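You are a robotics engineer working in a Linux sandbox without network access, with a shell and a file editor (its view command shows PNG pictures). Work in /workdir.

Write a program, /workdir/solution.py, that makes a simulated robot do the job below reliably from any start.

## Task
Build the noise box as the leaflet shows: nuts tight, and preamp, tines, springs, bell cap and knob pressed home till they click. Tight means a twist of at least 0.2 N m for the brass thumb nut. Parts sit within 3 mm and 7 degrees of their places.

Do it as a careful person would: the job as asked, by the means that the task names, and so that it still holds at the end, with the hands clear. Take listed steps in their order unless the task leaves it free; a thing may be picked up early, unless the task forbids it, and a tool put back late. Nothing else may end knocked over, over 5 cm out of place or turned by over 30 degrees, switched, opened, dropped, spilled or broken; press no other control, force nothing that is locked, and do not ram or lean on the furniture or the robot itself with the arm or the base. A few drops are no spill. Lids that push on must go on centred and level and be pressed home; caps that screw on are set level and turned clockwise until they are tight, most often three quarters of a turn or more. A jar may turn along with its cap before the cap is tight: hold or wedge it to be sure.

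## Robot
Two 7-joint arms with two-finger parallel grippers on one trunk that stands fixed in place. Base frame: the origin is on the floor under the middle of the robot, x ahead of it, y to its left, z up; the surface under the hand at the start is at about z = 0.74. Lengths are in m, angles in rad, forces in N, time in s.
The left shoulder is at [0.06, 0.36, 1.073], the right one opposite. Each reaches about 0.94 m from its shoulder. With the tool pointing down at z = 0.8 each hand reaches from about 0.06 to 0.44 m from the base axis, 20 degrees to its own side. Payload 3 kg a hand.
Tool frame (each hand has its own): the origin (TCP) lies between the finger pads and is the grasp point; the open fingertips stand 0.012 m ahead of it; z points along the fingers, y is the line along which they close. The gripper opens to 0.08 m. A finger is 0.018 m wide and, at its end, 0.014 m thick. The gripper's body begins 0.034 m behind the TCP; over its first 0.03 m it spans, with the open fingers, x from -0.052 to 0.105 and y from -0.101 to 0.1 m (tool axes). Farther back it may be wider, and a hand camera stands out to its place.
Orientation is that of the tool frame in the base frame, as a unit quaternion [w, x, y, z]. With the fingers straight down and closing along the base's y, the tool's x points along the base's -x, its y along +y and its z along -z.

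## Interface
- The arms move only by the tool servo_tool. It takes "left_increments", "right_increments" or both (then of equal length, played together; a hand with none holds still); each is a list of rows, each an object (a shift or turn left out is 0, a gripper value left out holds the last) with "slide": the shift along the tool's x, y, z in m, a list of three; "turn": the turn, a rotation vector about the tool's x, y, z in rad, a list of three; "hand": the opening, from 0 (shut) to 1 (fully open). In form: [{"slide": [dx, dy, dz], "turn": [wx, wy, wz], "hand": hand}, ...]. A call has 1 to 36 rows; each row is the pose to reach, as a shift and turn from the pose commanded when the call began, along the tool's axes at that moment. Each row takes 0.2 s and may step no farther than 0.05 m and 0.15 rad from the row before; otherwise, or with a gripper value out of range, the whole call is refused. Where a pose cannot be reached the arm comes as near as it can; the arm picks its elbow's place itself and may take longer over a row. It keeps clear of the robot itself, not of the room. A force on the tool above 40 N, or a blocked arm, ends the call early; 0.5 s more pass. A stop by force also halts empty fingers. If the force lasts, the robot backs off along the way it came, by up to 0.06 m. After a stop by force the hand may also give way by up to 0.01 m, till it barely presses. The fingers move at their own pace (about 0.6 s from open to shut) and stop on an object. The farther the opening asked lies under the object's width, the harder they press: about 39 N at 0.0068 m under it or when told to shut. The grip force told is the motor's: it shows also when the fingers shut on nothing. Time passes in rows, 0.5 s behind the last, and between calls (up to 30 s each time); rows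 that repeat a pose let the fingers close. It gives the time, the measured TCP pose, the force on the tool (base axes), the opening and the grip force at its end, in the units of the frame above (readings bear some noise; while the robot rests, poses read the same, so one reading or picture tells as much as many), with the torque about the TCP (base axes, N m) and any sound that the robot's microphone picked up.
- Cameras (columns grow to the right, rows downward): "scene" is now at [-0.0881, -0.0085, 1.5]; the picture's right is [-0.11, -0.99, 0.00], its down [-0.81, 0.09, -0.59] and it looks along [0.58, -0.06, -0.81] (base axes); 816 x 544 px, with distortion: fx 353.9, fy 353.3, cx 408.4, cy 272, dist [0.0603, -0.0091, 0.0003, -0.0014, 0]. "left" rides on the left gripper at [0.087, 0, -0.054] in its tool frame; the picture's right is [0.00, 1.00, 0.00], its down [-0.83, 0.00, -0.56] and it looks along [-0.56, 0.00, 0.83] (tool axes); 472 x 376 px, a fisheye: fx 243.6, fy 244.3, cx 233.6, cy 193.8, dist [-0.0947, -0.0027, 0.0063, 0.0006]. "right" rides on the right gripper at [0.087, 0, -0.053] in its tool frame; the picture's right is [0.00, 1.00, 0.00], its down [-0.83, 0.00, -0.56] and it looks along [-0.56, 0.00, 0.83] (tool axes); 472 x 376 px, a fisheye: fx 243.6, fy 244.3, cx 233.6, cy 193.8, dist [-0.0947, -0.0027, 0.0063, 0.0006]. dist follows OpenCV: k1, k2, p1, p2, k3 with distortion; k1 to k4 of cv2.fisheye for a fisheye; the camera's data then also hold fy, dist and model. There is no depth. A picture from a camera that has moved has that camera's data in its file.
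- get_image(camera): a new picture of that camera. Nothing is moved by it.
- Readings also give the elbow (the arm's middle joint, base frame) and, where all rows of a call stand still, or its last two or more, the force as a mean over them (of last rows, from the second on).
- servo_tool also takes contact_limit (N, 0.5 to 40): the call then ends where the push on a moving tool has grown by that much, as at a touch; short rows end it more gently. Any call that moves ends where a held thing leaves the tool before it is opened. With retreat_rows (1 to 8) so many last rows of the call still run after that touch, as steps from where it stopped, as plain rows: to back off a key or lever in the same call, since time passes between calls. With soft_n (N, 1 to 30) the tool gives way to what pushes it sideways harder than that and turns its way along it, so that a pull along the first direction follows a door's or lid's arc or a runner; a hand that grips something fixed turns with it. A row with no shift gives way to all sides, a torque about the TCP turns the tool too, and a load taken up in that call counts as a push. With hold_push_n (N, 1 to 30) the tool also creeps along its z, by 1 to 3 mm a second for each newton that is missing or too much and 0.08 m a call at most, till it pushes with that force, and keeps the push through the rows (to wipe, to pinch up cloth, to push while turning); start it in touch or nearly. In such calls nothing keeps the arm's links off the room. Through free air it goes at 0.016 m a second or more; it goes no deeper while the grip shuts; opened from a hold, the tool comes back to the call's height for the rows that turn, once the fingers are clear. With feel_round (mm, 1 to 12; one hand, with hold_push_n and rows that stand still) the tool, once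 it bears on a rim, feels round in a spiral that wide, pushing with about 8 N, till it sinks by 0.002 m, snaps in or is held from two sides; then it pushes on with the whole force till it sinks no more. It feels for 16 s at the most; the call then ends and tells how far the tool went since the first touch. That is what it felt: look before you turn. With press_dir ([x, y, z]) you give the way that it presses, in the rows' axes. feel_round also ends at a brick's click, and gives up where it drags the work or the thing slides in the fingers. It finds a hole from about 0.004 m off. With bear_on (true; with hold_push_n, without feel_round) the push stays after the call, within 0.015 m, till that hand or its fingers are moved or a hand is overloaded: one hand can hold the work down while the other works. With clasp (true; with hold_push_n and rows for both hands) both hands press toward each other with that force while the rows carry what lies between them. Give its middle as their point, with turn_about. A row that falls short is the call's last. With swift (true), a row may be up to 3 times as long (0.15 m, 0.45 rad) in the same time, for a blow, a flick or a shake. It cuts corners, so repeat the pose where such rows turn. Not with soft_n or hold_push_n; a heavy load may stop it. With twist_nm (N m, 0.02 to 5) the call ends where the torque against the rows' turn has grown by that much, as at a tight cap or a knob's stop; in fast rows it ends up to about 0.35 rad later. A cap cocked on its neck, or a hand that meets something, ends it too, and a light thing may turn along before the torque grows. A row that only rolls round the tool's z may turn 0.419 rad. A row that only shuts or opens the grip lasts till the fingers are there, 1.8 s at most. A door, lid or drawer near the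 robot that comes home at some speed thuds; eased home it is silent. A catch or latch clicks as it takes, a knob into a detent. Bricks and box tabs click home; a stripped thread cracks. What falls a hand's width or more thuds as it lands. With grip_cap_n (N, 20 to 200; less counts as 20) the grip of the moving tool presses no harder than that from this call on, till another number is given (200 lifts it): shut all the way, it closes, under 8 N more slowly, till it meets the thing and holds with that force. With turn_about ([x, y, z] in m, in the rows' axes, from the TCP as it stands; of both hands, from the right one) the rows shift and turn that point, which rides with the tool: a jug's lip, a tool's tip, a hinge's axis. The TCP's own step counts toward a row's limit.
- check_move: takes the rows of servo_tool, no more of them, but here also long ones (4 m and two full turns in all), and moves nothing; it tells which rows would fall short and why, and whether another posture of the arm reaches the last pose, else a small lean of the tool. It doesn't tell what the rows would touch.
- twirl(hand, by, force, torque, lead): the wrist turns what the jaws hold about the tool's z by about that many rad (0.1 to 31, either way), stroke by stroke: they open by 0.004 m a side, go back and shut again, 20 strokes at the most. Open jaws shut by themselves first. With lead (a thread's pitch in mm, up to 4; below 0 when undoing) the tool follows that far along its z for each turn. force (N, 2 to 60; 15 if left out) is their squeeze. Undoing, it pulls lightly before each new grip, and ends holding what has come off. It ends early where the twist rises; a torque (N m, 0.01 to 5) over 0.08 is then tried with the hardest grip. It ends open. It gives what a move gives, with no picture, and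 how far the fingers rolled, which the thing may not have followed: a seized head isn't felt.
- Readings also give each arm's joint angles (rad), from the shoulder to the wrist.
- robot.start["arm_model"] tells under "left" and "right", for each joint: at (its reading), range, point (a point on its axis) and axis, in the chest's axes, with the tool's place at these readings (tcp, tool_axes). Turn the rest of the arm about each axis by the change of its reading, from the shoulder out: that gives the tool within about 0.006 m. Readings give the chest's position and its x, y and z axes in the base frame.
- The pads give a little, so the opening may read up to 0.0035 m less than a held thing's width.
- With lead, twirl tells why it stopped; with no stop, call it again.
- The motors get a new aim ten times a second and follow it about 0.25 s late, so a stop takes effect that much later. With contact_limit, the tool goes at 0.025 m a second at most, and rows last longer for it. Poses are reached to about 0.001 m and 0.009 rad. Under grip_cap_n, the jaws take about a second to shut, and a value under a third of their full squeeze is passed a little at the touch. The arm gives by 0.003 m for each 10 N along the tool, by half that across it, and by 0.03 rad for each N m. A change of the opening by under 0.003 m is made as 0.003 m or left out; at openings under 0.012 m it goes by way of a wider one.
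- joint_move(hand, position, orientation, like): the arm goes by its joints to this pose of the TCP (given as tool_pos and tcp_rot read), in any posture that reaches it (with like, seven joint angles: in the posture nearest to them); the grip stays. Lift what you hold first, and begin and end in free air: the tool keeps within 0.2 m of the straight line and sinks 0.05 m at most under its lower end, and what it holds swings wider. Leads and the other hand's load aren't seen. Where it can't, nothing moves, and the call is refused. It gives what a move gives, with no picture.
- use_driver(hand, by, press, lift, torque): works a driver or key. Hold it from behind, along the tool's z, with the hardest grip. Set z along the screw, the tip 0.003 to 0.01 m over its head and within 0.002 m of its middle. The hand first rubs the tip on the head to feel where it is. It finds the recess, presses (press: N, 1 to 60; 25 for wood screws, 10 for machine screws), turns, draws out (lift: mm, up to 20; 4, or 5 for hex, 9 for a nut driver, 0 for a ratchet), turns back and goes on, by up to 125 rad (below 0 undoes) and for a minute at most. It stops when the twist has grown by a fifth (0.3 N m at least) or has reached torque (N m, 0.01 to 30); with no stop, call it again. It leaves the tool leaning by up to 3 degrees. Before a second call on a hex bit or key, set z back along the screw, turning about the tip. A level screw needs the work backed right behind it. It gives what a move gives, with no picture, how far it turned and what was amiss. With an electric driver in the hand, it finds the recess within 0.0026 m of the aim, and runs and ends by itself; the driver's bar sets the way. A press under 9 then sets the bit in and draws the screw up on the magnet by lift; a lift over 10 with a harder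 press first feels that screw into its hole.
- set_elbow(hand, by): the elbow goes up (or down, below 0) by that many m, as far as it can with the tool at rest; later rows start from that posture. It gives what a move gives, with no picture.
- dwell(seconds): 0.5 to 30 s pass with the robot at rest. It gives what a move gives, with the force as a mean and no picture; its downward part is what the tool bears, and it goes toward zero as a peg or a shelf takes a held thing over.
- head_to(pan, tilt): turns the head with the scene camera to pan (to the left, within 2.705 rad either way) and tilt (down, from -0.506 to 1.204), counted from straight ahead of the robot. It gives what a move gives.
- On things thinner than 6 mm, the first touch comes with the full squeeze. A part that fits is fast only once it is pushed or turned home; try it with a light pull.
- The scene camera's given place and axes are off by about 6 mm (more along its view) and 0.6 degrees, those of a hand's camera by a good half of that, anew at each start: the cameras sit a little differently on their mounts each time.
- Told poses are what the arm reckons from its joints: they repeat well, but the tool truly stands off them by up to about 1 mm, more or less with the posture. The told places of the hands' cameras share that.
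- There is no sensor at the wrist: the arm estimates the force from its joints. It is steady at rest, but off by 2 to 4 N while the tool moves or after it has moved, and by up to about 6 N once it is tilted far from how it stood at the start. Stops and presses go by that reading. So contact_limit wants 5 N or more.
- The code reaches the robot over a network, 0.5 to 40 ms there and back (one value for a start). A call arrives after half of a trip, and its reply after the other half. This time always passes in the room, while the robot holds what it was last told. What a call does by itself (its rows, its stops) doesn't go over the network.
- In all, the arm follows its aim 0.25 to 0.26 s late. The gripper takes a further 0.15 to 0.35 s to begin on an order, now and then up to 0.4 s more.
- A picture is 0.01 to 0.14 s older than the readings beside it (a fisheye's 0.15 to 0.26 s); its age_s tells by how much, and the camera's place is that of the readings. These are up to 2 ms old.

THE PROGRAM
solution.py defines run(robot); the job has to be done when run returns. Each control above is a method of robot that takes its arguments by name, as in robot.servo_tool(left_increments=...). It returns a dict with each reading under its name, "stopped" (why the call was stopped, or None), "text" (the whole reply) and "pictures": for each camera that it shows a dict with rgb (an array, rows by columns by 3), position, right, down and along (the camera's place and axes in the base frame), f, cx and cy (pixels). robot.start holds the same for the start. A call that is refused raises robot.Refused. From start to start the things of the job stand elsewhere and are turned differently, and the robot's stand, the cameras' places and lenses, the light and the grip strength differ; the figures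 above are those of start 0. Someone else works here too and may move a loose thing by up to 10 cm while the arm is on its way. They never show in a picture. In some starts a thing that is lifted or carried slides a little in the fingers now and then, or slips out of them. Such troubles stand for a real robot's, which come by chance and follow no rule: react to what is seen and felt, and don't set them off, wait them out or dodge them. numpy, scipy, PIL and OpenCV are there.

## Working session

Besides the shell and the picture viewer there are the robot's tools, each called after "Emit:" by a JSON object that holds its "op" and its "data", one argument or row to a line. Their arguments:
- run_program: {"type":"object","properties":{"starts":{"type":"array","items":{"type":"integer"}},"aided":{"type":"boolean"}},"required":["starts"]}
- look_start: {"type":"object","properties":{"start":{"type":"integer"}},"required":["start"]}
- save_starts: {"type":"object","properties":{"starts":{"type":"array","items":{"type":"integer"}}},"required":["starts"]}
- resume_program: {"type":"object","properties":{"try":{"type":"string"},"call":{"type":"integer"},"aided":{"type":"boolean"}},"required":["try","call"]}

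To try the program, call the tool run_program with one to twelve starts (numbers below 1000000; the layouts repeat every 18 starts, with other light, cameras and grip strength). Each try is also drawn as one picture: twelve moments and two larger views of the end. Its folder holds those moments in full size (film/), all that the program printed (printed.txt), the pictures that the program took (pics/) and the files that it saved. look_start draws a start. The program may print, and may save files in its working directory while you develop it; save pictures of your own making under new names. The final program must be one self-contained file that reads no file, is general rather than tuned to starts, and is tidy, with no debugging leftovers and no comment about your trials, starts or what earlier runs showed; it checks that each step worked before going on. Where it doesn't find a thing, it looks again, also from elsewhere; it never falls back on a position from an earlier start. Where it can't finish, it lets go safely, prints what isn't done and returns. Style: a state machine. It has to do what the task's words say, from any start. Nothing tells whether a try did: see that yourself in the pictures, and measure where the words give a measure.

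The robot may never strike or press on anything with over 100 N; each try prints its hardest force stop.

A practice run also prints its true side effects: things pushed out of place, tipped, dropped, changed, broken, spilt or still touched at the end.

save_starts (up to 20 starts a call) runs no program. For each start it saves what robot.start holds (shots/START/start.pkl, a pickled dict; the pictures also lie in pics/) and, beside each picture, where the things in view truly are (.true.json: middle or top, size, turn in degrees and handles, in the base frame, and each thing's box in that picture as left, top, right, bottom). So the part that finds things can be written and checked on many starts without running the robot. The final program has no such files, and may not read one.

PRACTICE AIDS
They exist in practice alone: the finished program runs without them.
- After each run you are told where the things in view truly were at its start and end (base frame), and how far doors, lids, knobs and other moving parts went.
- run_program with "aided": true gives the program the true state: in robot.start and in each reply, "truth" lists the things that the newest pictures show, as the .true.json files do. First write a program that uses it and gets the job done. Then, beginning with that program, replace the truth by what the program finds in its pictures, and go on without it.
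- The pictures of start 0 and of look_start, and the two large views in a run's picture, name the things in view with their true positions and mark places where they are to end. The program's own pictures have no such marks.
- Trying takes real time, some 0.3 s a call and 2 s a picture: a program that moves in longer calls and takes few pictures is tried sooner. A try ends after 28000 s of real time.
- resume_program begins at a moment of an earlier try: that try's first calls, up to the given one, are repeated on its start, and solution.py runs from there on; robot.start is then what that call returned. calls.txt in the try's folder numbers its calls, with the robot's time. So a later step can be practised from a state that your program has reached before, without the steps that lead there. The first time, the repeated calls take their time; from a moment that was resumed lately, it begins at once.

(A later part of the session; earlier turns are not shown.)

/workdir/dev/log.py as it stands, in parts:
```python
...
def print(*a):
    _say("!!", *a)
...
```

Emit:
{"op": "run_program", "data": {
  "starts": [253,254,255,257,259,263,264,265],
  "aided": true
}}

```text
start 253: the program ran to its end; ended at 890 s after 603 calls; force stops 0; side effects: none; picture: runs/019_start253/film.png
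truly, at the start (base frame, m): teal microphone puck middle [0.444, -0.166, 0.761], turned 106.0 degrees; block battery middle [0.541, 0.089, 0.757], turned -6.0 degrees; soundboard middle [0.65, 0.078, 0.778], turned -91.0 degrees; copper bell middle [0.452, -0.43, 0.758], turned -37.0 degrees; green preamp block middle [0.428, -0.036, 0.758], turned -59.0 degrees; brass thumb nut middle [0.466, 0.196, 0.756], turned 162.0 degrees; brass thumb nut middle [0.791, -0.118, 0.747], turned 35.0 degrees; brass thumb nut middle [0.418, 0.071, 0.752], turned -163.0 degrees; brass thumb nut middle [0.754, -0.355, 0.749], turned -159.0 degrees; coil spring middle [0.72, -0.633, 0.749], turned 101.0 degrees; coil spring middle [0.615, -0.433, 0.778], turned -89.0 degrees; coil spring middle [0.615, -0.491, 0.778], turned -89.0 degrees; red tine middle [0.697, -0.48, 0.809], turned -95.0 degrees; orange tine middle [0.697, -0.36, 0.804], turned -92.0 degrees; yellow tine middle [0.697, -0.56, 0.799], turned -89.0 degrees; green tine middle [0.697, -0.4, 0.794], turned -94.0 degrees
truly, at the end (base frame, m): teal microphone puck middle [0.445, -0.166, 0.761], turned 106.0 degrees; block battery middle [0.542, 0.089, 0.757], turned -6.0 degrees; soundboard middle [0.632, -0.19, 0.81], turned -90.0 degrees; copper bell middle [0.594, -0.148, 0.813], turned -145.0 degrees; green preamp block middle [0.429, -0.036, 0.758], turned -59.0 degrees; brass thumb nut middle [0.578, -0.087, 0.802], turned 148.0 degrees; brass thumb nut middle [0.685, -0.292, 0.802], turned 35.0 degrees; brass thumb nut middle [0.418, 0.071, 0.751], turned -159.0 degrees; brass thumb nut middle [0.755, -0.355, 0.749], turned -160.0 degrees; coil spring middle [0.72, -0.633, 0.749], turned 101.0 degrees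; coil spring middle [0.616, -0.433, 0.778], turned -89.0 degrees; coil spring middle [0.616, -0.491, 0.778], turned -89.0 degrees; red tine middle [0.641, -0.125, 0.856], turned -97.0 degrees; orange tine middle [0.641, -0.151, 0.851], turned -91.0 degrees; yellow tine middle [0.642, -0.177, 0.845], turned 8.0 degrees; green tine middle [0.642, -0.203, 0.84], turned -26.0 degrees
left 0 skipped None troubles 19ins cpu 76 mem 263

start 254: the program ran to its end; ended at 1035 s after 588 calls; force stops 0; side effects: pressed on leaflet ledge0 with the arm or base; picture: runs/019_start254/film.png
truly, at the start (base frame, m): teal microphone puck middle [0.4, 0.088, 0.761], turned -93.0 degrees; block battery middle [0.468, 0.294, 0.757], turned -30.0 degrees; soundboard middle [0.612, 0.232, 0.778], turned 107.0 degrees; copper bell middle [0.389, -0.288, 0.758], turned -121.0 degrees; green preamp block middle [0.396, -0.094, 0.758], turned 30.0 degrees; brass thumb nut middle [0.382, -0.017, 0.756], turned 86.0 degrees; brass thumb nut middle [0.363, -0.158, 0.752], turned 89.0 degrees; brass thumb nut middle [0.728, -0.257, 0.747], turned 146.0 degrees; brass thumb nut middle [0.454, -0.394, 0.756], turned -12.0 degrees; coil spring middle [0.656, -0.522, 0.749], turned -106.0 degrees; coil spring middle [0.565, -0.333, 0.778], turned -89.0 degrees; coil spring middle [0.565, -0.391, 0.778], turned -89.0 degrees; red tine middle [0.647, -0.38, 0.809], turned -95.0 degrees; orange tine middle [0.647, -0.26, 0.804], turned -92.0 degrees; yellow tine middle [0.647, -0.46, 0.799], turned -89.0 degrees; green tine middle [0.647, -0.3, 0.794], turned -94.0 degrees
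truly, at the end (base frame, m): teal microphone puck middle [0.4, 0.088, 0.761], turned -93.0 degrees; block battery middle [0.468, 0.293, 0.757], turned -30.0 degrees; soundboard middle [0.582, -0.091, 0.81], turned -89.0 degrees; copper bell middle [0.543, -0.05, 0.813], turned 61.0 degrees; green preamp block middle [0.396, -0.094, 0.758], turned 30.0 degrees; brass thumb nut middle [0.527, 0.011, 0.802], turned 56.0 degrees; brass thumb nut middle [0.363, -0.158, 0.752], turned 89.0 degrees; brass thumb nut middle [0.728, -0.257, 0.747], turned 146.0 degrees; brass thumb nut middle [0.636, -0.193, 0.802], turned 26.0 degrees; coil spring middle [0.656, -0.522, 0.749], turned -106.0 degrees; coil spring middle [0.565, -0.333, 0.778], turned -89.0 degrees; coil spring middle [0.565, -0.391, 0.778], turned -89.0 degrees; red tine middle [0.591, -0.026, 0.856], turned -95.0 degrees; orange tine middle [0.591, -0.052, 0.85], turned -34.0 degrees; yellow tine middle [0.592, -0.078, 0.845], turned -91.0 degrees; green tine middle [0.592, -0.104, 0.84], turned -14.0 degrees
left 1 skipped None troubles 19pic 19set 19set 19set 19set 19set 19set 19set 19set 19set 19set 19set 19set 19set cpu 117 mem 263

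start 255: the program ran to its end; ended at 932 s after 603 calls; force stops 0; side effects: none; picture: runs/019_start255/film.png
truly, at the start (base frame, m): teal microphone puck middle [0.446, 0.256, 0.761], turned -173.0 degrees; block battery middle [0.433, 0.202, 0.757], turned -171.0 degrees; soundboard middle [0.635, 0.201, 0.778], turned -117.0 degrees; copper bell middle [0.73, -0.214, 0.749], turned 41.0 degrees; green preamp block middle [0.382, 0.045, 0.758], turned 83.0 degrees; brass thumb nut middle [0.366, -0.078, 0.751], turned 150.0 degrees; brass thumb nut middle [0.461, -0.332, 0.756], turned -22.0 degrees; brass thumb nut middle [0.364, -0.234, 0.749], turned 43.0 degrees; brass thumb nut middle [0.366, -0.309, 0.749], turned -20.0 degrees; coil spring middle [0.474, -0.525, 0.759], turned -24.0 degrees; coil spring middle [0.565, -0.383, 0.778], turned -89.0 degrees; coil spring middle [0.565, -0.441, 0.778], turned -89.0 degrees; red tine middle [0.647, -0.43, 0.809], turned -95.0 degrees; orange tine middle [0.647, -0.31, 0.804], turned -92.0 degrees; yellow tine middle [0.647, -0.51, 0.799], turned -89.0 degrees; green tine middle [0.647, -0.35, 0.794], turned -94.0 degrees
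truly, at the end (base frame, m): teal microphone puck middle [0.446, 0.256, 0.761], turned -173.0 degrees; block battery middle [0.433, 0.202, 0.757], turned -171.0 degrees; soundboard middle [0.581, -0.141, 0.81], turned -89.0 degrees; copper bell middle [0.541, -0.1, 0.813], turned 5.0 degrees; green preamp block middle [0.382, 0.045, 0.758], turned 83.0 degrees; brass thumb nut middle [0.365, -0.078, 0.75], turned 154.0 degrees; brass thumb nut middle [0.525, -0.039, 0.802], turned 11.0 degrees; brass thumb nut middle [0.636, -0.243, 0.802], turned 75.0 degrees; brass thumb nut middle [0.366, -0.309, 0.749], turned -20.0 degrees; coil spring middle [0.475, -0.522, 0.758], turned 59.0 degrees; coil spring middle [0.565, -0.383, 0.778], turned -89.0 degrees; coil spring middle [0.565, -0.441, 0.778], turned -89.0 degrees; red tine middle [0.589, -0.076, 0.856], turned -84.0 degrees; orange tine middle [0.59, -0.102, 0.85], turned -28.0 degrees; yellow tine middle [0.59, -0.128, 0.845], turned -84.0 degrees; green tine middle [0.591, -0.154, 0.841], turned -35.0 degrees
left 0 skipped None troubles  cpu 84 mem 268

start 257: the program ran to its end; ended at 845 s after 543 calls; force stops 0; side effects: none; picture: runs/019_start257/film.png
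truly, at the start (base frame, m): teal microphone puck middle [0.253, 0.199, 0.752], turned 91.0 degrees; block battery middle [0.314, 0.241, 0.757], turned 67.0 degrees; soundboard middle [0.483, 0.266, 0.778], turned 67.0 degrees; copper bell middle [0.293, -0.467, 0.758], turned 130.0 degrees; green preamp block middle [0.27, -0.036, 0.757], turned -62.0 degrees; brass thumb nut middle [0.441, -0.281, 0.756], turned 72.0 degrees; brass thumb nut middle [0.25, -0.325, 0.747], turned 150.0 degrees; brass thumb nut middle [0.298, -0.379, 0.756], turned -5.0 degrees; brass thumb nut middle [0.265, -0.117, 0.749], turned 23.0 degrees; coil spring middle [0.294, -0.196, 0.759], turned 17.0 degrees; coil spring middle [0.465, -0.333, 0.778], turned -89.0 degrees; coil spring middle [0.465, -0.391, 0.778], turned -89.0 degrees; red tine middle [0.547, -0.38, 0.809], turned -95.0 degrees; orange tine middle [0.547, -0.26, 0.804], turned -92.0 degrees; yellow tine middle [0.547, -0.46, 0.799], turned -89.0 degrees; green tine middle [0.547, -0.3, 0.794], turned -94.0 degrees
truly, at the end (base frame, m): teal microphone puck middle [0.253, 0.199, 0.752], turned 91.0 degrees; block battery middle [0.314, 0.241, 0.757], turned 67.0 degrees; soundboard middle [0.481, -0.09, 0.81], turned -89.0 degrees; copper bell middle [0.442, -0.049, 0.813], turned 11.0 degrees; green preamp block middle [0.268, -0.036, 0.757], turned -62.0 degrees; brass thumb nut middle [0.426, 0.012, 0.802], turned 26.0 degrees; brass thumb nut middle [0.25, -0.325, 0.747], turned 150.0 degrees; brass thumb nut middle [0.535, -0.192, 0.802], turned 4.0 degrees; brass thumb nut middle [0.265, -0.117, 0.749], turned 23.0 degrees; coil spring middle [0.294, -0.194, 0.758], turned 74.0 degrees; coil spring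 middle [0.465, -0.333, 0.778], turned -89.0 degrees; coil spring middle [0.465, -0.391, 0.778], turned -89.0 degrees; red tine middle [0.49, -0.025, 0.855], turned -87.0 degrees; orange tine middle [0.491, -0.051, 0.851], turned -36.0 degrees; yellow tine middle [0.491, -0.077, 0.845], turned -85.0 degrees; green tine middle [0.491, -0.103, 0.84], turned -14.0 degrees
left 0 skipped None troubles 4pic 4pic 17car 17car 17car 17car 17car 17car 17car cpu 107 mem 263

start 259: the program ran to its end; ended at 853 s after 534 calls; force stops 0; side effects: none; picture: runs/019_start259/film.png
truly, at the start (base frame, m): teal microphone puck middle [0.355, 0.261, 0.752], turned -28.0 degrees; block battery middle [0.395, 0.032, 0.757], turned 16.0 degrees; soundboard middle [0.625, 0.252, 0.778], turned -152.0 degrees; copper bell middle [0.471, -0.51, 0.754], turned 51.0 degrees; green preamp block middle [0.433, 0.291, 0.758], turned 8.0 degrees; brass thumb nut middle [0.363, 0.159, 0.749], turned -121.0 degrees; brass thumb nut middle [0.35, -0.036, 0.747], turned 12.0 degrees; brass thumb nut middle [0.416, -0.035, 0.756], turned 51.0 degrees; brass thumb nut middle [0.378, 0.099, 0.756], turned -34.0 degrees; coil spring middle [0.69, -0.504, 0.749], turned -79.0 degrees; coil spring middle [0.565, -0.333, 0.778], turned -89.0 degrees; coil spring middle [0.565, -0.391, 0.778], turned -89.0 degrees; red tine middle [0.647, -0.38, 0.809], turned -95.0 degrees; orange tine middle [0.647, -0.26, 0.804], turned -92.0 degrees; yellow tine middle [0.647, -0.46, 0.799], turned -89.0 degrees; green tine middle [0.647, -0.3, 0.794], turned -94.0 degrees
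truly, at the end (base frame, m): teal microphone puck middle [0.355, 0.261, 0.752], turned -28.0 degrees; block battery middle [0.395, 0.033, 0.757], turned 16.0 degrees; soundboard middle [0.58, -0.09, 0.81], turned -88.0 degrees; copper bell middle [0.54, -0.049, 0.813], turned 153.0 degrees; green preamp block middle [0.433, 0.291, 0.758], turned 8.0 degrees; brass thumb nut middle [0.363, 0.159, 0.749], turned -121.0 degrees; brass thumb nut middle [0.636, -0.191, 0.802], turned 91.0 degrees; brass thumb nut middle [0.416, -0.035, 0.756], turned 51.0 degrees; brass thumb nut middle [0.524, 0.012, 0.802], turned -53.0 degrees; coil spring middle [0.69, -0.504, 0.749], turned -79.0 degrees; coil spring middle [0.565, -0.333, 0.778], turned -89.0 degrees; coil spring middle [0.565, -0.391, 0.778], turned -89.0 degrees; red tine middle [0.588, -0.024, 0.855], turned -96.0 degrees; orange tine middle [0.588, -0.05, 0.85], turned -27.0 degrees; yellow tine middle [0.589, -0.076, 0.845], turned -88.0 degrees; green tine middle [0.59, -0.102, 0.84], turned -17.0 degrees
left 0 skipped None troubles  cpu 85 mem 261

start 263: the program ran to its end; ended at 967 s after 623 calls; force stops 0; side effects: none; picture: runs/019_start263/film.png
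truly, at the start (base frame, m): teal microphone puck middle [0.459, 0.204, 0.756], turned 153.0 degrees; block battery middle [0.54, 0.177, 0.757], turned 164.0 degrees; soundboard middle [0.732, 0.223, 0.778], turned 93.0 degrees; copper bell middle [0.586, -0.499, 0.756], turned -147.0 degrees; green preamp block middle [0.521, 0.297, 0.758], turned -9.0 degrees; brass thumb nut middle [0.496, -0.018, 0.756], turned 24.0 degrees; brass thumb nut middle [0.824, -0.19, 0.747], turned 98.0 degrees; brass thumb nut middle [0.456, 0.083, 0.747], turned -36.0 degrees; brass thumb nut middle [0.468, -0.315, 0.751], turned 120.0 degrees; coil spring middle [0.482, -0.461, 0.758], turned 57.0 degrees; coil spring middle [0.665, -0.333, 0.778], turned -89.0 degrees; coil spring middle [0.665, -0.391, 0.778], turned -89.0 degrees; red tine middle [0.747, -0.38, 0.809], turned -95.0 degrees; orange tine middle [0.747, -0.26, 0.804], turned -92.0 degrees; yellow tine middle [0.747, -0.46, 0.799], turned -89.0 degrees; green tine middle [0.747, -0.3, 0.794], turned -94.0 degrees
truly, at the end (base frame, m): teal microphone puck middle [0.458, 0.204, 0.756], turned 153.0 degrees; block battery middle [0.54, 0.177, 0.757], turned 164.0 degrees; soundboard middle [0.681, -0.091, 0.81], turned -90.0 degrees; copper bell middle [0.642, -0.049, 0.813], turned 178.0 degrees; green preamp block middle [0.521, 0.297, 0.758], turned -9.0 degrees; brass thumb nut middle [0.627, 0.011, 0.802], turned 104.0 degrees; brass thumb nut middle [0.824, -0.19, 0.747], turned 98.0 degrees; brass thumb nut middle [0.735, -0.194, 0.802], turned 2.0 degrees; brass thumb nut middle [0.467, -0.314, 0.751], turned 125.0 degrees; coil spring middle [0.482, -0.461, 0.758], turned 57.0 degrees; coil spring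 middle [0.665, -0.333, 0.778], turned -89.0 degrees; coil spring middle [0.665, -0.391, 0.778], turned -89.0 degrees; red tine middle [0.69, -0.026, 0.856], turned -92.0 degrees; orange tine middle [0.69, -0.052, 0.851], turned -37.0 degrees; yellow tine middle [0.691, -0.078, 0.845], turned -74.0 degrees; green tine middle [0.691, -0.104, 0.84], turned -30.0 degrees
left 1 skipped None troubles 17pic 17loc 19pic 19pic 19pic 19pic 19pic 19pic 19pic 19pic 19pic 19pic 19pic 19pic 19pic 19pic 19pic cpu 92 mem 263

start 264: the program ran to its end; ended at 875 s after 582 calls; force stops 0; side effects: nb nut1 on the floor; picture: runs/019_start264/film.png
truly, at the start (base frame, m): teal microphone puck middle [0.476, 0.092, 0.761], turned -102.0 degrees; block battery middle [0.326, 0.156, 0.757], turned -133.0 degrees; soundboard middle [0.601, 0.172, 0.777], turned -92.0 degrees; copper bell middle [0.348, -0.222, 0.758], turned -30.0 degrees; green preamp block middle [0.316, 0.071, 0.756], turned -26.0 degrees; brass thumb nut middle [0.473, 0.232, 0.756], turned 30.0 degrees; brass thumb nut middle [0.3, -0.347, 0.747], turned -173.0 degrees; brass thumb nut middle [0.329, -0.003, 0.756], turned -28.0 degrees; brass thumb nut middle [0.316, -0.474, 0.75], turned -72.0 degrees; coil spring middle [0.375, -0.424, 0.759], turned -143.0 degrees; coil spring middle [0.515, -0.383, 0.778], turned -89.0 degrees; coil spring middle [0.515, -0.441, 0.778], turned -89.0 degrees; red tine middle [0.597, -0.43, 0.809], turned -95.0 degrees; orange tine middle [0.597, -0.31, 0.804], turned -92.0 degrees; yellow tine middle [0.597, -0.51, 0.799], turned -89.0 degrees; green tine middle [0.597, -0.35, 0.794], turned -94.0 degrees
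truly, at the end (base frame, m): teal microphone puck middle [0.476, 0.092, 0.761], turned -102.0 degrees; block battery middle [0.326, 0.156, 0.757], turned -133.0 degrees; soundboard middle [0.531, -0.142, 0.81], turned -89.0 degrees; copper bell middle [0.492, -0.1, 0.813], turned 10.0 degrees; green preamp block middle [0.314, 0.071, 0.755], turned -24.0 degrees; brass thumb nut middle [0.473, 0.232, 0.756], turned 30.0 degrees; brass thumb nut middle [0.331, -0.002, 0.756], turned -25.0 degrees; brass thumb nut middle [0.584, -0.244, 0.802], turned 19.0 degrees; coil spring middle [0.377, -0.426, 0.758], turned -59.0 degrees; coil spring middle [0.515, -0.383, 0.778], turned -89.0 degrees; coil spring middle [0.515, -0.441, 0.778], turned -89.0 degrees; red tine middle [0.54, -0.077, 0.856], turned -90.0 degrees; orange tine middle [0.541, -0.102, 0.851], turned -33.0 degrees; yellow tine middle [0.541, -0.129, 0.845], turned -76.0 degrees; green tine middle [0.541, -0.155, 0.84], turned -29.0 degrees; blue tine middle [0.541, -0.181, 0.835], turned -82.0 degrees
left 0 skipped ['thumb nut'] troubles 4pic 4rec 4car 4rec 5pic 5ali cpu 113 mem 261

start 265: the program ran to its end; ended at 1154 s after 675 calls; force stops 0; side effects: none; picture: runs/019_start265/film.png
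truly, at the start (base frame, m): teal microphone puck middle [0.435, 0.076, 0.761], turned -122.0 degrees; block battery middle [0.539, 0.2, 0.757], turned -29.0 degrees; soundboard middle [0.65, 0.128, 0.778], turned -91.0 degrees; copper bell middle [0.409, -0.387, 0.754], turned -114.0 degrees; green preamp block middle [0.539, 0.086, 0.758], turned -45.0 degrees; brass thumb nut middle [0.442, -0.226, 0.756], turned 31.0 degrees; brass thumb nut middle [0.436, 0.013, 0.756], turned -76.0 degrees; brass thumb nut middle [0.449, 0.132, 0.756], turned -104.0 degrees; brass thumb nut middle [0.398, -0.294, 0.747], turned 29.0 degrees; coil spring middle [0.614, -0.513, 0.759], turned 172.0 degrees; coil spring middle [0.615, -0.383, 0.778], turned -89.0 degrees; coil spring middle [0.615, -0.441, 0.778], turned -89.0 degrees; red tine middle [0.697, -0.43, 0.809], turned -95.0 degrees; orange tine middle [0.697, -0.31, 0.804], turned -92.0 degrees; yellow tine middle [0.697, -0.51, 0.799], turned -89.0 degrees; green tine middle [0.697, -0.35, 0.794], turned -94.0 degrees
truly, at the end (base frame, m): teal microphone puck middle [0.435, 0.076, 0.761], turned -122.0 degrees; block battery middle [0.539, 0.2, 0.757], turned -29.0 degrees; soundboard middle [0.631, -0.14, 0.81], turned -89.0 degrees; copper bell middle [0.592, -0.099, 0.813], turned 89.0 degrees; green preamp block middle [0.539, 0.086, 0.758], turned -45.0 degrees; brass thumb nut middle [0.577, -0.039, 0.802], turned -25.0 degrees; brass thumb nut middle [0.436, 0.013, 0.756], turned -76.0 degrees; brass thumb nut middle [0.449, 0.132, 0.756], turned -104.0 degrees; brass thumb nut middle [0.685, -0.243, 0.802], turned 71.0 degrees; coil spring middle [0.614, -0.511, 0.758], turned 89.0 degrees;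 coil spring middle [0.615, -0.383, 0.778], turned -89.0 degrees; coil spring middle [0.615, -0.441, 0.778], turned -89.0 degrees; red tine middle [0.64, -0.075, 0.855], turned -96.0 degrees; orange tine middle [0.64, -0.101, 0.85], turned -26.0 degrees; yellow tine middle [0.641, -0.127, 0.845], turned -79.0 degrees; green tine middle [0.641, -0.153, 0.84], turned -26.0 degrees
left 1 skipped None troubles 19loc 19loc 19loc 19loc 19loc 19loc 19loc 19loc 19loc 19loc 19loc 19loc 19loc 19loc 19loc cpu 221 mem 261
```

```bash
cd /workdir; f(){ cut -c1-160 runs/019_start$1/log.txt | awk -v a=$2 -v b=$3 '$1>=a && $1<=b'; }; grep -hE "nuts|twist_nm|sweep" runs/019_start25[345]/log.txt | cut -c1-110; echo; awk '/== 17/{p=1} p' runs/019_start253/log.txt | cut -c1-140 | grep -v "track\|CARRY\|ALIGN\|PICK\|LOCATE\|contact_limit"
```

```text
 142    190     nuts [(0.808, 174.0)]
 142    190     sweep left 4.9
 162    255      . servo_tool left {'twist_nm': 0.25} z0.8103 F(3,-1,3) o23.9 stopped in row 11 (left hand): t
 164    261      . servo_tool left {'twist_nm': 0.33} z0.8105 F(0,0,-1) o23.6 stopped in row 6 (left hand): th
 168    265     nuts [(0.802, 148.0)]
 197    305     nuts [(0.802, 148.0), (0.808, 50.0)]
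 197    305     sweep right 1.1
 273    442      . servo_tool right {'twist_nm': 0.33} z0.8106 F(1,1,-0) o23.6 stopped in row 8 (right hand): 
 277    445     nuts [(0.802, 148.0), (0.802, 35.0)]
 151    217     nuts [(0.808, 74.0)]
 151    217     sweep right 4.9
 173    294      . servo_tool right {'twist_nm': 0.33} z0.8110 F(-0,0,0) o23.7 stopped in row 9 (right hand): 
 177    298     nuts [(0.802, 56.0)]
 204    330     nuts [(0.802, 56.0), (0.808, 47.0)]
 204    330     sweep right 0.9
 298    506      . servo_tool right {'twist_nm': 0.33} z0.8109 F(0,-0,0) o23.7 stopped in row 4 (right hand): 
 302    510     nuts [(0.802, 56.0), (0.802, 26.0)]
 134    196     nuts [(0.808, 33.0)]
 134    196     sweep right 4.9
 142    214      . servo_tool right {'twist_nm': 0.25} z0.8107 F(-2,1,3) o24.1 stopped in row 3 (right hand): 
 144    220      . servo_tool right {'twist_nm': 0.33} z0.8106 F(-2,1,2) o24.4 stopped in row 12 (right hand):
 154    251      . servo_tool right {'twist_nm': 0.25} z0.8109 F(-2,-1,2) o24.4 stopped in row 1 (right hand):
 160    270      . servo_tool right {'twist_nm': 0.25} z0.8117 F(-1,0,1) o24.4 stopped in row 2 (right hand): 
 168    294      . servo_tool right {'twist_nm': 0.33} z0.8107 F(2,1,2) o23.8 stopped in row 6 (right hand): t
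 172    297     nuts [(0.802, 11.0)]
 211    346     nuts [(0.802, 11.0), (0.808, 94.0)]
 211    346     sweep right 1.0
 223    364      . servo_tool right {'twist_nm': 0.25} z0.8109 F(0,1,2) o24.1 stopped in row 1 (right hand): t
 231    380      . servo_tool right {'twist_nm': 0.25} z0.8114 F(-1,1,1) o24.8 stopped in row 1 (right hand): 
 237    391      . servo_tool right {'twist_nm': 0.25} z0.8117 F(-1,0,1) o24.8 stopped in row 1 (right hand): 
 239    395      . servo_tool right {'twist_nm': 0.33} z0.8116 F(-1,-1,2) o24.4 stopped in row 7 (right hand):
 241    399      . servo_tool right {'twist_nm': 0.33} z0.8115 F(-2,0,2) o24.4 stopped in row 5 (right hand): 
 245    407      . servo_tool right {'twist_nm': 0.25} z0.8112 F(-1,-2,1) o24.4 stopped in row 2 (right hand):
 255    426      . servo_tool right {'twist_nm': 0.25} z0.8109 F(-0,1,2) o24.4 stopped in row 4 (right hand): 
 265    446      . servo_tool right {'twist_nm': 0.25} z0.8109 F(0,-1,1) o23.8 stopped in row 4 (right hand): 
 273    462      . servo_tool right {'twist_nm': 0.25} z0.8105 F(-1,-1,2) o24.4 stopped in row 4 (right hand):
 285    487      . servo_tool right {'twist_nm': 0.25} z0.8109 F(-1,-1,2) o24.4 stopped in row 4 (right hand):
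 307    531      . servo_tool right {'twist_nm': 0.33} z0.8109 F(-1,0,3) o23.8 stopped in row 6 (right hand): 
 311    534     nuts [(0.802, 11.0), (0.802, 75.0)]

 438    657 == 17 bell
 444    666     locate bell(240,-133,9)t0 m2.07 err(1.2,-0.9,-0.3) t0/0 v [441, 444]
 444    666     grasp right c1.7 w48 lean 20/20 at(-3,2,20) 
 448    672     refine (0.93) d(-0.5,0.5,-0.1) r(-0.0,-0.0,0.0) 
 456    685     in hand (0.94,0.35) d(0.3,-0.2,0.7) r(-0.1,0.3,-0.0) err(1.6,-0.5,1.1) t0/0
 456    685   INSERT
 459    690     lower 0.0187  left -0.8 off(0.5,0.1) 
 461    692   VERIFY
 463    693     refine (0.82) d(0.5,0.2,-0.9) r(-0.4,-0.0,0.0) 
 463    693 == 18 knob
 470    703     locate knob(424,-105,3)t90 m1.53  v [467, 470]
 470    703     grasp right c3.5 w24 lean 20/70 at(-1,-6,11) RELAY
 474    709     refine (0.69) d(0.1,0.4,-0.5) r(-0.5,-0.1,0.2) 
 478    714   SET_DOWN
 490    735     locate knob(257,-109,8)t0 m1.72  v [487, 490]
 490    735     grasp right c1.4 w24 lean 20/20 at(0,0,19) 
 494    740     refine (0.80) d(-1.0,0.6,-0.1) r(0.0,0.0,-0.0) 
 503    752     in hand (0.50,0.46) d(-0.0,-0.7,1.1) r(0.0,-0.1,0.0) 
 503    752   INSERT
 506    756     lower 0.0165  left 2.4 off(-0.1,0.7) 
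 507    758      . servo_tool right {'hold_push_n': 22} z0.8158 F(-5,3,21) o23.2  snap 
 508    759     press 22  left 1.1 off(0.1,0.8) CLICK
 510    762   VERIFY
 510    762 == 19 bell cap
 517    770     locate bell cap(369,-140,7)t0 m1.55  v [514, 517]
 517    770     grasp right c2.2 w16 lean 20/20 at(0,0,18) 
 521    778     refine (0.55) d(-0.5,0.1,0.0) r(0.0,0.0,-0.0) 
 529    790     in hand (0.52,0.27) d(0.1,-0.1,0.3) r(-0.0,-0.0,-0.0) 
 529    790   INSERT
 532    794     lower 0.0148  left 7.9 off(0.3,0.2) 
 534    795     in hand (0.39,0.72) d(12.3,2.4,-0.2) r(0.2,-1.2,-0.0) 
 535    796   INSERT
 538    800     lower 0.0147  left 0.2 off(0.1,-0.4) 
 539    802      . servo_tool right {'hold_push_n': 22} z0.8400 F(-6,-2,22) o14.9   
 540    802     press 22  left -0.6 off(0.1,-0.1) 
 541    804      . servo_tool right {'hold_push_n': 30} z0.8337 F(-14,-3,28) o15.2   
 542    805     press 30  left -6.8 off(-1.7,-0.4) 
 543    807      . servo_tool right {'hold_push_n': 30} z0.8337 F(-12,-4,32) o15.2   
 544    808     press 30  left -6.8 off(-1.6,-0.3) 
 547    811     in hand (0.23,0.76) d(0.6,0.1,2.8) r(3.7,-18.9,0.0) 
 547    811   INSERT
 550    815     lower 0.0143  left -2.4 off(0.0,0.2) 
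 551    817      . servo_tool right {'hold_push_n': 22} z0.8356 F(-9,-2,21) o15.2   
 552    818     press 22  left -6.2 off(0.5,0.3) 
 553    820      . servo_tool right {'hold_push_n': 30} z0.8355 F(-13,-3,30) o15.2   
 554    821     press 30  left -6.2 off(0.6,0.4) 
 555    822      . servo_tool right {'hold_push_n': 30} z0.8355 F(-13,-4,30) o15.2   
 556    824     press 30  left -6.2 off(0.8,0.4) 
 559    826     in hand (0.43,0.32) d(0.2,-0.2,0.1) r(-0.0,0.0,-0.0) 
 559    826   INSERT
 562    830     lower 0.0145  left -2.5 off(-0.2,-0.0) 
 563    832      . servo_tool right {'hold_push_n': 22} z0.8355 F(-9,-2,21) o15.2   
 564    833     press 22  left -6.0 off(-0.3,-0.3) 
 565    835      . servo_tool right {'hold_push_n': 30} z0.8354 F(-12,-4,30) o15.2   
 566    836     press 30  left -6.0 off(-0.1,-0.1) 
 567    837      . servo_tool right {'hold_push_n': 30} z0.8354 F(-12,-4,30) o15.2   
 568    838     press 30  left -6.0 off(0.0,-0.1) 
 569    840 !! bell cap, insert: it does not go in
 569    840   RECOVER
 570    842   SET_DOWN
 581    857     locate bell cap(80,-121,7)t0 m2.01  v [578, 581]
 581    857     grasp right c2.1 w16 lean 20/20 at(-0,0,18) 
 585    864     refine (0.57) d(-0.3,-0.5,-0.0) r(0.0,-0.0,0.0) 
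 594    876     in hand (0.43,0.28) d(0.3,0.1,0.4) r(0.0,-0.0,0.0) 
 594    876   INSERT
 597    881     lower 0.0155  left 0.5 off(0.1,-0.1) 
 598    883      . servo_tool right {'hold_push_n': 22} z0.8407 F(-7,-2,22) o15.2  snap 
 599    884     press 22  left -0.5 off(0.4,0.6) CLICK
 601    886   VERIFY
 601    886   FINISH
 603    890 !! The noise box is built.
```

```bash
cd /workdir; for s in 253 254 255 257 259 263 264 265; do awk '/== 11/{p=1} p' runs/019_start$s/log.txt | grep -E "==|lower|press|!!|grasp" | awk -v s=$s 'BEGIN{printf "%s", s} /==/{printf "\n %s:",$4} /grasp/{printf " [%s %s]",$5,$8} /lower/{printf " L%s",$6} /press/{printf " P%s:%s%s",$4,($5=="left"?$6:"f"$8),($NF=="CLICK"?"*":"")} /!!/{printf " !"} END{print ""}' | tr '\n' ' ' | cut -c1-900; echo; done
```

```text
253  11: [c0.1 0/0] L3.7 P22:-1.1*  12: [c0.1 0/0] L4.4 P22:-1.1*  13: [c0.2 0/0] L2.3 P22:-2.8*  14: [c0.2 0/0] L4.3 P22:-1.2*  15: [c0.2 0/0] L4.0 P22:-1.5*  16: [c0.1 0/0] L7.8 P22:-0.9*  17: [c1.7 20/20] L-0.8  18: [c3.5 20/70] [c1.4 20/20] L2.4 P22:1.1*  19: [c2.2 20/20] L7.9 L0.2 P22:-0.6 P30:-6.8 P30:-6.8 L-2.4 P22:-6.2 P30:-6.2 P30:-6.2 L-2.5 P22:-6.0 P30:-6.0 P30:-6.0 ! [c2.1 20/20] L0.5 P22:-0.5* ! 

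254  11: [c0.1 0/0] L6.1 P22:-2.8*  12: [c0.1 0/0] L3.4 P22:-2.2*  13: [c0.2 0/0] L3.9 P22:-1.6*  14: [c0.2 0/0] L3.1 P22:-2.6*  15: [c0.2 0/0] L3.2 P22:-2.4*  16: [c0.2 0/0] L3.4 P22:-2.6*  17: [c1.7 20/20] L-1.3  18: [c1.5 20/20] L6.6 P22:-1.3*  19: [c2.2 20/20] !  19: [c10.3 20/160] ! ! ! ! ! ! ! ! ! ! ! ! ! ! ! 

255  11: [c0.1 0/0] L13.6 L14.9 P10:f13.2 L5.1 P22:-0.7*  12: [c0.1 0/0] L4.0 P22:-1.2*  13: [c0.1 0/0] L3.9 P22:-2.3*  14: [c0.2 0/0] L7.2 P22:-1.6*  15: [c0.2 0/0] L3.8 P22:-1.6*  16: [c0.2 0/0] L8.3 P22:-2.5*  17: [c7.8 10/10] [c1.8 20/20] L-0.9  18: [c1.4 20/20] L1.6 P22:0.4*  19: [c2.8 20/20] L0.7 P22:-1.2* ! 

257  11: [c0.1 0/0] L4.1 P22:-1.4*  12: [c0.1 0/0] L3.8 P22:-1.1*  13: [c0.2 0/0] L3.9 P22:-1.8*  14: [c0.2 0/0] L7.2 P22:-1.4*  15: [c0.2 0/0] L3.6 P22:-2.2*  16: [c0.2 0/0] L13.4 L8.6 P22:-0.8*  17: [c2.5 30/30] ! ! ! ! ! ! ! L-0.8  18: [c1.8 10/10] L8.8 L10.5 P10:f3.1 P22:1.6*  19: [c2.7 20/20] L0.9 P22:-0.4* ! 

259  11: [c0.1 0/0] L7.0 P22:-2.0*  12: [c0.2 0/0] L3.2 P22:-1.8*  13: [c0.2 0/0] L3.7 P22:-2.0*  14: [c0.2 0/0] L6.7 P22:-2.2*  15: [c0.2 0/0] L3.4 P22:-2.0*  16: [c0.3 0/0] L4.1 P22:-1.7*  17: [c1.1 9/20] L-1.1  18: [c1.5 20/20] L10.0 L9.3 P10:f1.4 P22:0.3*  19: [c1.9 20/20] L0.3 P22:-0.9* ! 

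263  11: [c0.1 0/0] L3.8 P22:-2.0*  12: [c0.1 0/0] L4.6 P22:-0.7*  13: [c0.1 0/0] L3.9 P22:-1.5*  14: [c0.2 0/0] L3.1 P22:-2.3*  15: [c0.2 0/0] L3.8 P22:-2.0*  16: [c0.2 0/0] L3.8 P22:-2.1*  17: [c1.4 4/20] !  17: !  17: [c1.4 20/20] L-1.2  18: [c1.7 20/20] L1.2 P22:-1.1*  19: [ ] !  19: [ ] !  19: [ ] !  19: [ ] !  19: [ ] !  19: [ ] !  19: [ ] !  19: [ ] !  19: [ ] !  19: [ ] !  19: [ ] !  19: [ ] !  19: [ ] !  19: [ ] !  19: [ ] ! ! 

264  11: [c0.1 0/0] L4.2 P22:-1.3*  12: [c0.1 0/0] L13.0 L4.9 P22:-0.7*  13: [c0.1 0/0] L6.6 P22:-2.1*  14: [c0.3 0/0] L4.3 P22:-1.6*  15: [c0.2 0/0] L4.0 P22:-1.9*  16: [c0.1 0/0] L4.6 P22:-2.1*  17: [c1.8 20/20] L-1.1  18: [c1.6 20/20] L9.2 L11.8 P10:f3.2 P22:2.0*  19: [c2.5 20/20] L1.8 P22:-7.3 P30:-7.9* ! 

265  11: [c0.1 0/0] L3.9 P22:-1.8*  12: [c0.2 0/0] L3.8 P22:-1.4*  13: [c0.1 0/0] L3.7 P22:-1.5*  14: [c0.3 0/0] L3.6 P22:-1.8*  15: [c0.2 0/0] L7.5 P22:-1.6*  16: [c0.2 0/0] L3.6 P22:-2.4*  17: [c1.5 17/30] L-1.1  18: [c1.4 20/20] L8.5 L11.1 P10:f3.5 P22:2.2*  19: !  19: !  19: !  19: !  19: !  19: !  19: !  19: !  19: !  19: !  19: !  19: !  19:  19: !  19: !  19:  19: ! ! 
```

```bash
cd /workdir; f(){ cut -c1-170 runs/019_start$1/log.txt | awk -v a=$2 -v b=$3 '$1>=a && $1<=b'; }; g(){ awk "/$2/{p=1} p" runs/019_start$1/log.txt | cut -c1-170 | grep -v "RECOVER\|  LOCATE\|  PICK\|track" | head -$3; }; echo 254; g 254 "== 19" 22; echo 263; g 263 "== 17" 10; g 263 "== 19" 5; echo 265; grep "seen bell cap" runs/019_start265/log.txt; g 265 "== 19" 14; echo 257; g 257 "== 4" 9;  g 257 "== 17" 24; echo 264; g 264 "== 4" 48; grep -n "truth" runs/012_start0/printed.txt | sed -n 1,30p | grep brass | head -3
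```

```text
254
 515    797 == 19 bell cap
 523    807     locate bell cap(225,185,-0)t0 m1.66  v [519, 523]
 523    807     grasp right c2.2 w16 lean 20/20 at(0,0,18) 
 528    816     refine (0.27) d(1.6,-0.4,0.0) r(-0.0,-0.0,0.0) 
 528    816 !! bell cap, pick: it has moved
 530    819 == 19 bell cap
 536    827     locate bell cap(225,185,2)t179 m1.68  v [533, 536]
 536    827     grasp right c10.3 w16 lean 20/160 at(-3,-6,0) RELAY
 541    833     refine (0.58) d(-1.3,0.2,-0.0) r(0.8,-0.6,-0.0) 
 545    838   SET_DOWN
 547    845      . joint_move right {} z0.8522 F(0,-1,1) o15.2 stopped (right hand): the arm was blocked (forearm on something outsid  
 547    845 !! bell cap, set_down: stopped (right hand): the arm was blocked (forearm on something outside); the commanded pose is now the measured one
 548    846      . servo_tool right {} z0.8531 F(1,-0,2) o15.2 stopped in row 2 (right hand): the arm was blocked (forearm on somethi  
 549    852   CARRY
 549    852   SET_DOWN
 550    860      . joint_move right {} z0.8427 F(0,-1,2) o15.2 stopped (right hand): the arm was blocked (forearm on something outsid  
 550    860 !! bell cap, set_down: stopped (right hand): the arm was blocked (forearm on something outside); the commanded pose is now the measured one
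 551    862      . servo_tool right {} z0.8461 F(0,-1,2) o15.2 stopped in row 3 (right hand): the arm was blocked (forearm on somethi  
 552    868   CARRY
 552    868   SET_DOWN
 553    875      . joint_move right {} z0.8538 F(0,-0,1) o15.2 stopped (right hand): the arm was blocked (forearm on something outsid  
 553    875 !! bell cap, set_down: stopped (right hand): the arm was blocked (forearm on something outside); the commanded pose is now the measured one
263
 444    698 == 17 bell
 451    708     locate bell(411,-49,6)t16 m2.17 err(0.4,-0.4,0.5) t16/17 v [448, 451]
 451    708     grasp right c1.4 w48 lean 4/20 at(3,-1,14) 
 455    719     refine (0.04) d(-0.1,-0.2,0.0) r(0.1,-0.4,-0.1) 
 455    719 !! bell, pick: it has moved
 456    721 == 17 bell
 462    730     locate bell(411,-46,21)t98 m0.41 err(66.2,44.9,21.0) t98/0 v [459, 462]
 462    730     locate bell(457,-112,-0)t0 m2.21 err(0.6,-0.8,-0.2) t0/0 v [459, 462]
 462    730 !! bell, locate: it is not where it was
 463    732 == 17 bell
 517    800 == 19 bell cap
 524    809     locate bell cap(327,-171,-2)t0 m1.79  v [521, 524]
 524    809     grasp None
 524    809 !! bell cap, pick: no way to take it
 525    812 == 19 bell cap
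265
  73     85     seen bell cap(-373,-150,9)t92
 504    776 == 19 bell cap
 512    787     locate bell cap(-366,-154,8)t17 m1.27  v [509, 512]
 518    799     locate bell cap(-373,-151,6)t94 m1.07  v [509, 512, 515, 518]
 518    799     locate bell cap(-204,20,7)t0 m1.30  v [518]
 518    799     locate bell cap(-330,-151,7)t96 m1.06  v [512, 515, 509]
 518    799     locate bell cap(-350,-154,8)t79 m1.22  v [512, 515, 509]
 518    799     locate bell cap(-204,61,7)t0 m1.20  v [518]
 518    799     locate bell cap(-326,-154,9)t102 m1.08  v [512, 515, 509]
 518    799     locate bell cap(-295,-182,0)t92 m0.74  v [512, 515, 509]
 518    799     locate bell cap(-204,-181,-2)t0 m0.72  v [515, 509, 518]
 518    799     locate bell cap(-203,71,7)t0 m1.20  v [518]
 518    799     locate bell cap(-349,21,10)t93 m0.76  v [518, 512, 509]
 518    799     locate bell cap(-558,-15,-2)t0 m0.86  v [512]
 518    799     locate bell cap(-516,-180,-2)t0 m0.46  v [518, 515, 512]
257
 112    167 == 4 thumb nut
 120    182     locate thumb nut(289,-136,7)t0 m2.33 err(-0.1,0.4,-0.2) t0/0 v [116, 120]
 120    182     grasp left c1.0 w25 lean 0/0 at(0,0,16) 
 121    182 !! thumb nut, pick: it found no way there; nothing moved
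 123    187 == 4 thumb nut
 131    199     locate thumb nut(235,-185,-2)t0 m2.29 err(-0.2,0.4,-0.1) t0/0 v [127, 131]
 131    199     grasp left c0.8 w25 lean 0/0 at(0,0,16) 
 132    199 !! thumb nut, pick: it found no way there; nothing moved
 133    202 == 4 thumb nut
 441    700 == 17 bell
 448    710     locate bell(377,-141,9)t0 m2.33 err(0.3,0.6,0.1) t0/0 v [445, 448]
 448    710     grasp right c2.5 w48 lean 30/30 at(-0,0,20) 
 452    717     refine (0.76) d(-0.5,0.4,0.1) r(0.0,0.0,-0.0) 
 456    722   CARRY
 458    724 !! bell, carry: it found no way there; nothing moved
 459    726   CARRY
 460    730      . joint_move right {} z0.9882 F(1,-1,-1) o47.5 stopped (right hand): the arm was blocked (forearm on something outsid  
 460    730 !! bell, carry: stopped (right hand): the arm was blocked (forearm on something outside); the commanded pose is now the measured one
 460    730   CARRY
 462    733      . joint_move right {} z1.0121 F(3,-2,-0) o47.5 stopped (right hand): the arm was blocked (forearm on something outsid  
 462    733 !! bell, carry: stopped (right hand): the arm was blocked (forearm on something outside); the commanded pose is now the measured one
 462    733   CARRY
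 464    734 !! bell, carry: it found no way there; nothing moved
 464    734   CARRY
 465    736      . joint_move right {} z1.0309 F(2,-1,0) o47.5 stopped (right hand): the arm was blocked (forearm on something outsid  
 465    736 !! bell, carry: stopped (right hand): the arm was blocked (forearm on something outside); the commanded pose is now the measured one
 465    736   CARRY
 466    738      . joint_move right {} z1.0324 F(1,-1,-0) o47.5 stopped (right hand): the arm was blocked (forearm on something outsid  
 466    738 !! bell, carry: stopped (right hand): the arm was blocked (forearm on something outside); the commanded pose is now the measured one
 466    738   CARRY
 467    739      . joint_move right {} z1.0394 F(2,-0,-0) o47.5 stopped (right hand): the arm was blocked; the commanded pose is now t  
 467    739 !! bell, carry: stopped (right hand): the arm was blocked; the commanded pose is now the measured one
 467    739   CARRY
264
 105    159 == 4 thumb nut
 113    170     locate thumb nut(-135,-156,7)t0 m2.02 err(-0.3,-0.1,-0.2) t0/0 v [109, 113]
 113    170     grasp right c0.2 w25 lean 0/0 at(0,0,16) 
 117    175     refine (0.87) d(-0.8,0.3,0.0) r(0.0,0.0,-0.0) 
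 121    180      . servo_tool right {} z0.7948 F(-2,0,1) o0.0 stopped in row 4 (right hand): the held thing left the tool; the comma  
 121    180 !! thumb nut, pick: stopped in row 4 (right hand): the held thing left the tool; the commanded pose is now the measured one
 121    180 !! thumb nut, recover: it slipped out of the fingers
 123    183 == 4 thumb nut
 130    193     locate thumb nut(208,-185,-2)t0 m2.20 err(-0.2,1.1,0.4) t0/0 v [126, 130]
 130    193     grasp left c0.8 w25 lean 0/0 at(0,0,16) 
 134    199     refine (0.76) d(0.4,-1.4,-0.0) r(-0.0,-0.0,-0.0) 
 138    203   CARRY
 139    206      . joint_move left {} z0.8881 F(1,3,2) o0.0 stopped (left hand): the held thing left the tool; the commanded pose   
 139    206 !! thumb nut, carry: stopped (left hand): the held thing left the tool; the commanded pose is now the measured one
 139    206 !! SKIP thumb nut it slipped out of the fingers
 139    206 !! thumb nut, recover: it slipped out of the fingers
 141    208      . servo_tool left {} z0.9367 F(0,0,-2) o10.9  thud 
 141    208 == 5 thumb nut
 147    216     locate thumb nut(-370,-11,7)t0 m2.16 err(0.5,-0.3,-0.3) t0/0 v [144, 147]
 147    216     grasp left c0.8 w25 lean 10/10 at(0,0,18) 
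 151    221     refine (0.89) d(-0.2,-0.3,-0.0) r(0.0,-0.0,0.0) 
 153    224      . servo_tool left {'contact_limit': 9} z0.7692 F(-1,1,0) o35.9 stopped in row 7 (left hand): the force on the tool changed by as much  
 153    224 !! thumb nut, pick: stopped in row 7 (left hand): the force on the tool changed by as much as was asked; the commanded pose now lies on the row's line, as far
 154    226 == 5 thumb nut
 161    238     locate thumb nut(334,-169,1)t42 m2.02 err(-0.4,1.7,-0.3) t42/42 v [158, 161]
 161    238     grasp right c4.4 w25 lean 28/70 at(-6,-3,18) RELAY
 165    248     refine (0.86) d(0.4,-0.3,0.1) r(-0.0,0.7,0.0) 
 169    253   SET_DOWN
 173    261      . servo_tool right {'contact_limit': 7} z0.7696 F(-2,-0,3) o23.5 stopped in row 14 (right hand): the force on the tool changed by as mu  
 182    274     locate thumb nut(-105,-108,7)t0 m2.02 err(0.1,0.1,-0.1) t0/0 v [178, 182]
 182    274     grasp left c0.7 w25 lean 10/10 at(0,-0,18) 
 186    279     refine (0.87) d(0.8,-0.0,-0.0) r(0.0,0.0,-0.0) 
 190    284   CARRY
 193    289   ALIGN
 195    290 !! thumb nut, align: the box is not where it was
 196    292   FIND_BOX
 202    298   CARRY
 204    303   ALIGN
 206    304     in hand (0.66,0.65) d(0.2,0.7,0.5) r(-0.1,-0.1,0.0) err(0.2,0.4,0.7) t0/0
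 206    304   INSERT
 209    309      . servo_tool left {'contact_limit': 7} z0.8280 F(1,2,0) o23.7 stopped in row 7 (left hand): the force on the tool changed by as much  
 209    309     lower 0.0181  left 10.1 off(0.3,0.2) 
 211    310     in hand (0.35,0.63) d(-1.8,2.3,0.4) r(8.3,6.8,0.0) err(-1.0,1.9,1.8) t10/10
 212    311   INSERT
 215    314      . servo_tool left {'contact_limit': 7} z0.8294 F(-1,-1,1) o23.7 stopped in row 5 (left hand): the force on the tool changed by as much  
 215    314     lower 0.0165  left 12.2 off(0.6,-0.1) 
 216    319      . servo_tool left {'hold_push_n': 10, 'feel_round': 2.5} z0.8191 F(2,0,2) o23.7 stopped in row 6 (left hand): it sank and bears again, or is held from  
 216    319     press 10 {'feel_round': 2.5} left 1.9 off(-2.2,3.0) 
69:  truth [('soundboar', [0.475, -0.138, 0.81], -91.0, 0), ('brass thu', [0.42, -0.239, 0.808], -3.0, 0)]
71:  truth [('soundboar', [0.475, -0.138, 0.81], -91.0, 0), ('brass thu', [0.421, -0.239, 0.807], 127.0, 0)]
75:  truth [('soundboar', [0.475, -0.138, 0.81], -91.0, 0), ('brass thu', [0.42, -0.239, 0.805], 162.0, 0)]
```

```bash
cd /workdir; ls runs/019_start254/film runs/019_start254/pics | head -20; sed -n 545,549p runs/019_start254/calls.txt; python - <<'E'
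import cv2,glob,numpy as np
F=sorted(glob.glob('/workdir/runs/019_start254/film/*'))
ims=[cv2.imread(f) for f in F[-5:-3]+F[-2:]]; print([i.shape for i in ims],F[-5:])
ims=[cv2.resize(i,(700,int(700*i.shape[0]/i.shape[1]))) for i in ims]; h=max(i.shape[0] for i in ims); ims=[np.pad(i,((0,h-i.shape[0]),(0,0),(0,0))) for i in ims]
cv2.imwrite('/workdir/tmp/a.png',np.vstack([np.hstack(ims[:2]),np.hstack(ims[2:])]))
E
```

```text
runs/019_start254/film:
00_0s.png
01_41s.png
02_67s.png
03_132s.png
04_187s.png
05_265s.png
06_330s.png
07_454s.png
08_623s.png
09_815s.png
10_906s.png
11_1035s.png

runs/019_start254/pics:
000_left.json
000_left.png
000_right.json
000_right.png
000_scene.json
545 837.9 s servo_tool
546 839.8 s servo_tool
547 845.2 s joint_move
548 846.0 s servo_tool
549 851.6 s joint_move
[(400, 640, 3), (400, 640, 3), (400, 640, 3), (400, 640, 3)] ['/workdir/runs/019_start254/film/07_454s.png', '/workdir/runs/019_start254/film/08_623s.png', '/workdir/runs/019_start254/film/09_815s.png', '/workdir/runs/019_start254/film/10_906s.png', '/workdir/runs/019_start254/film/11_1035s.png']
```

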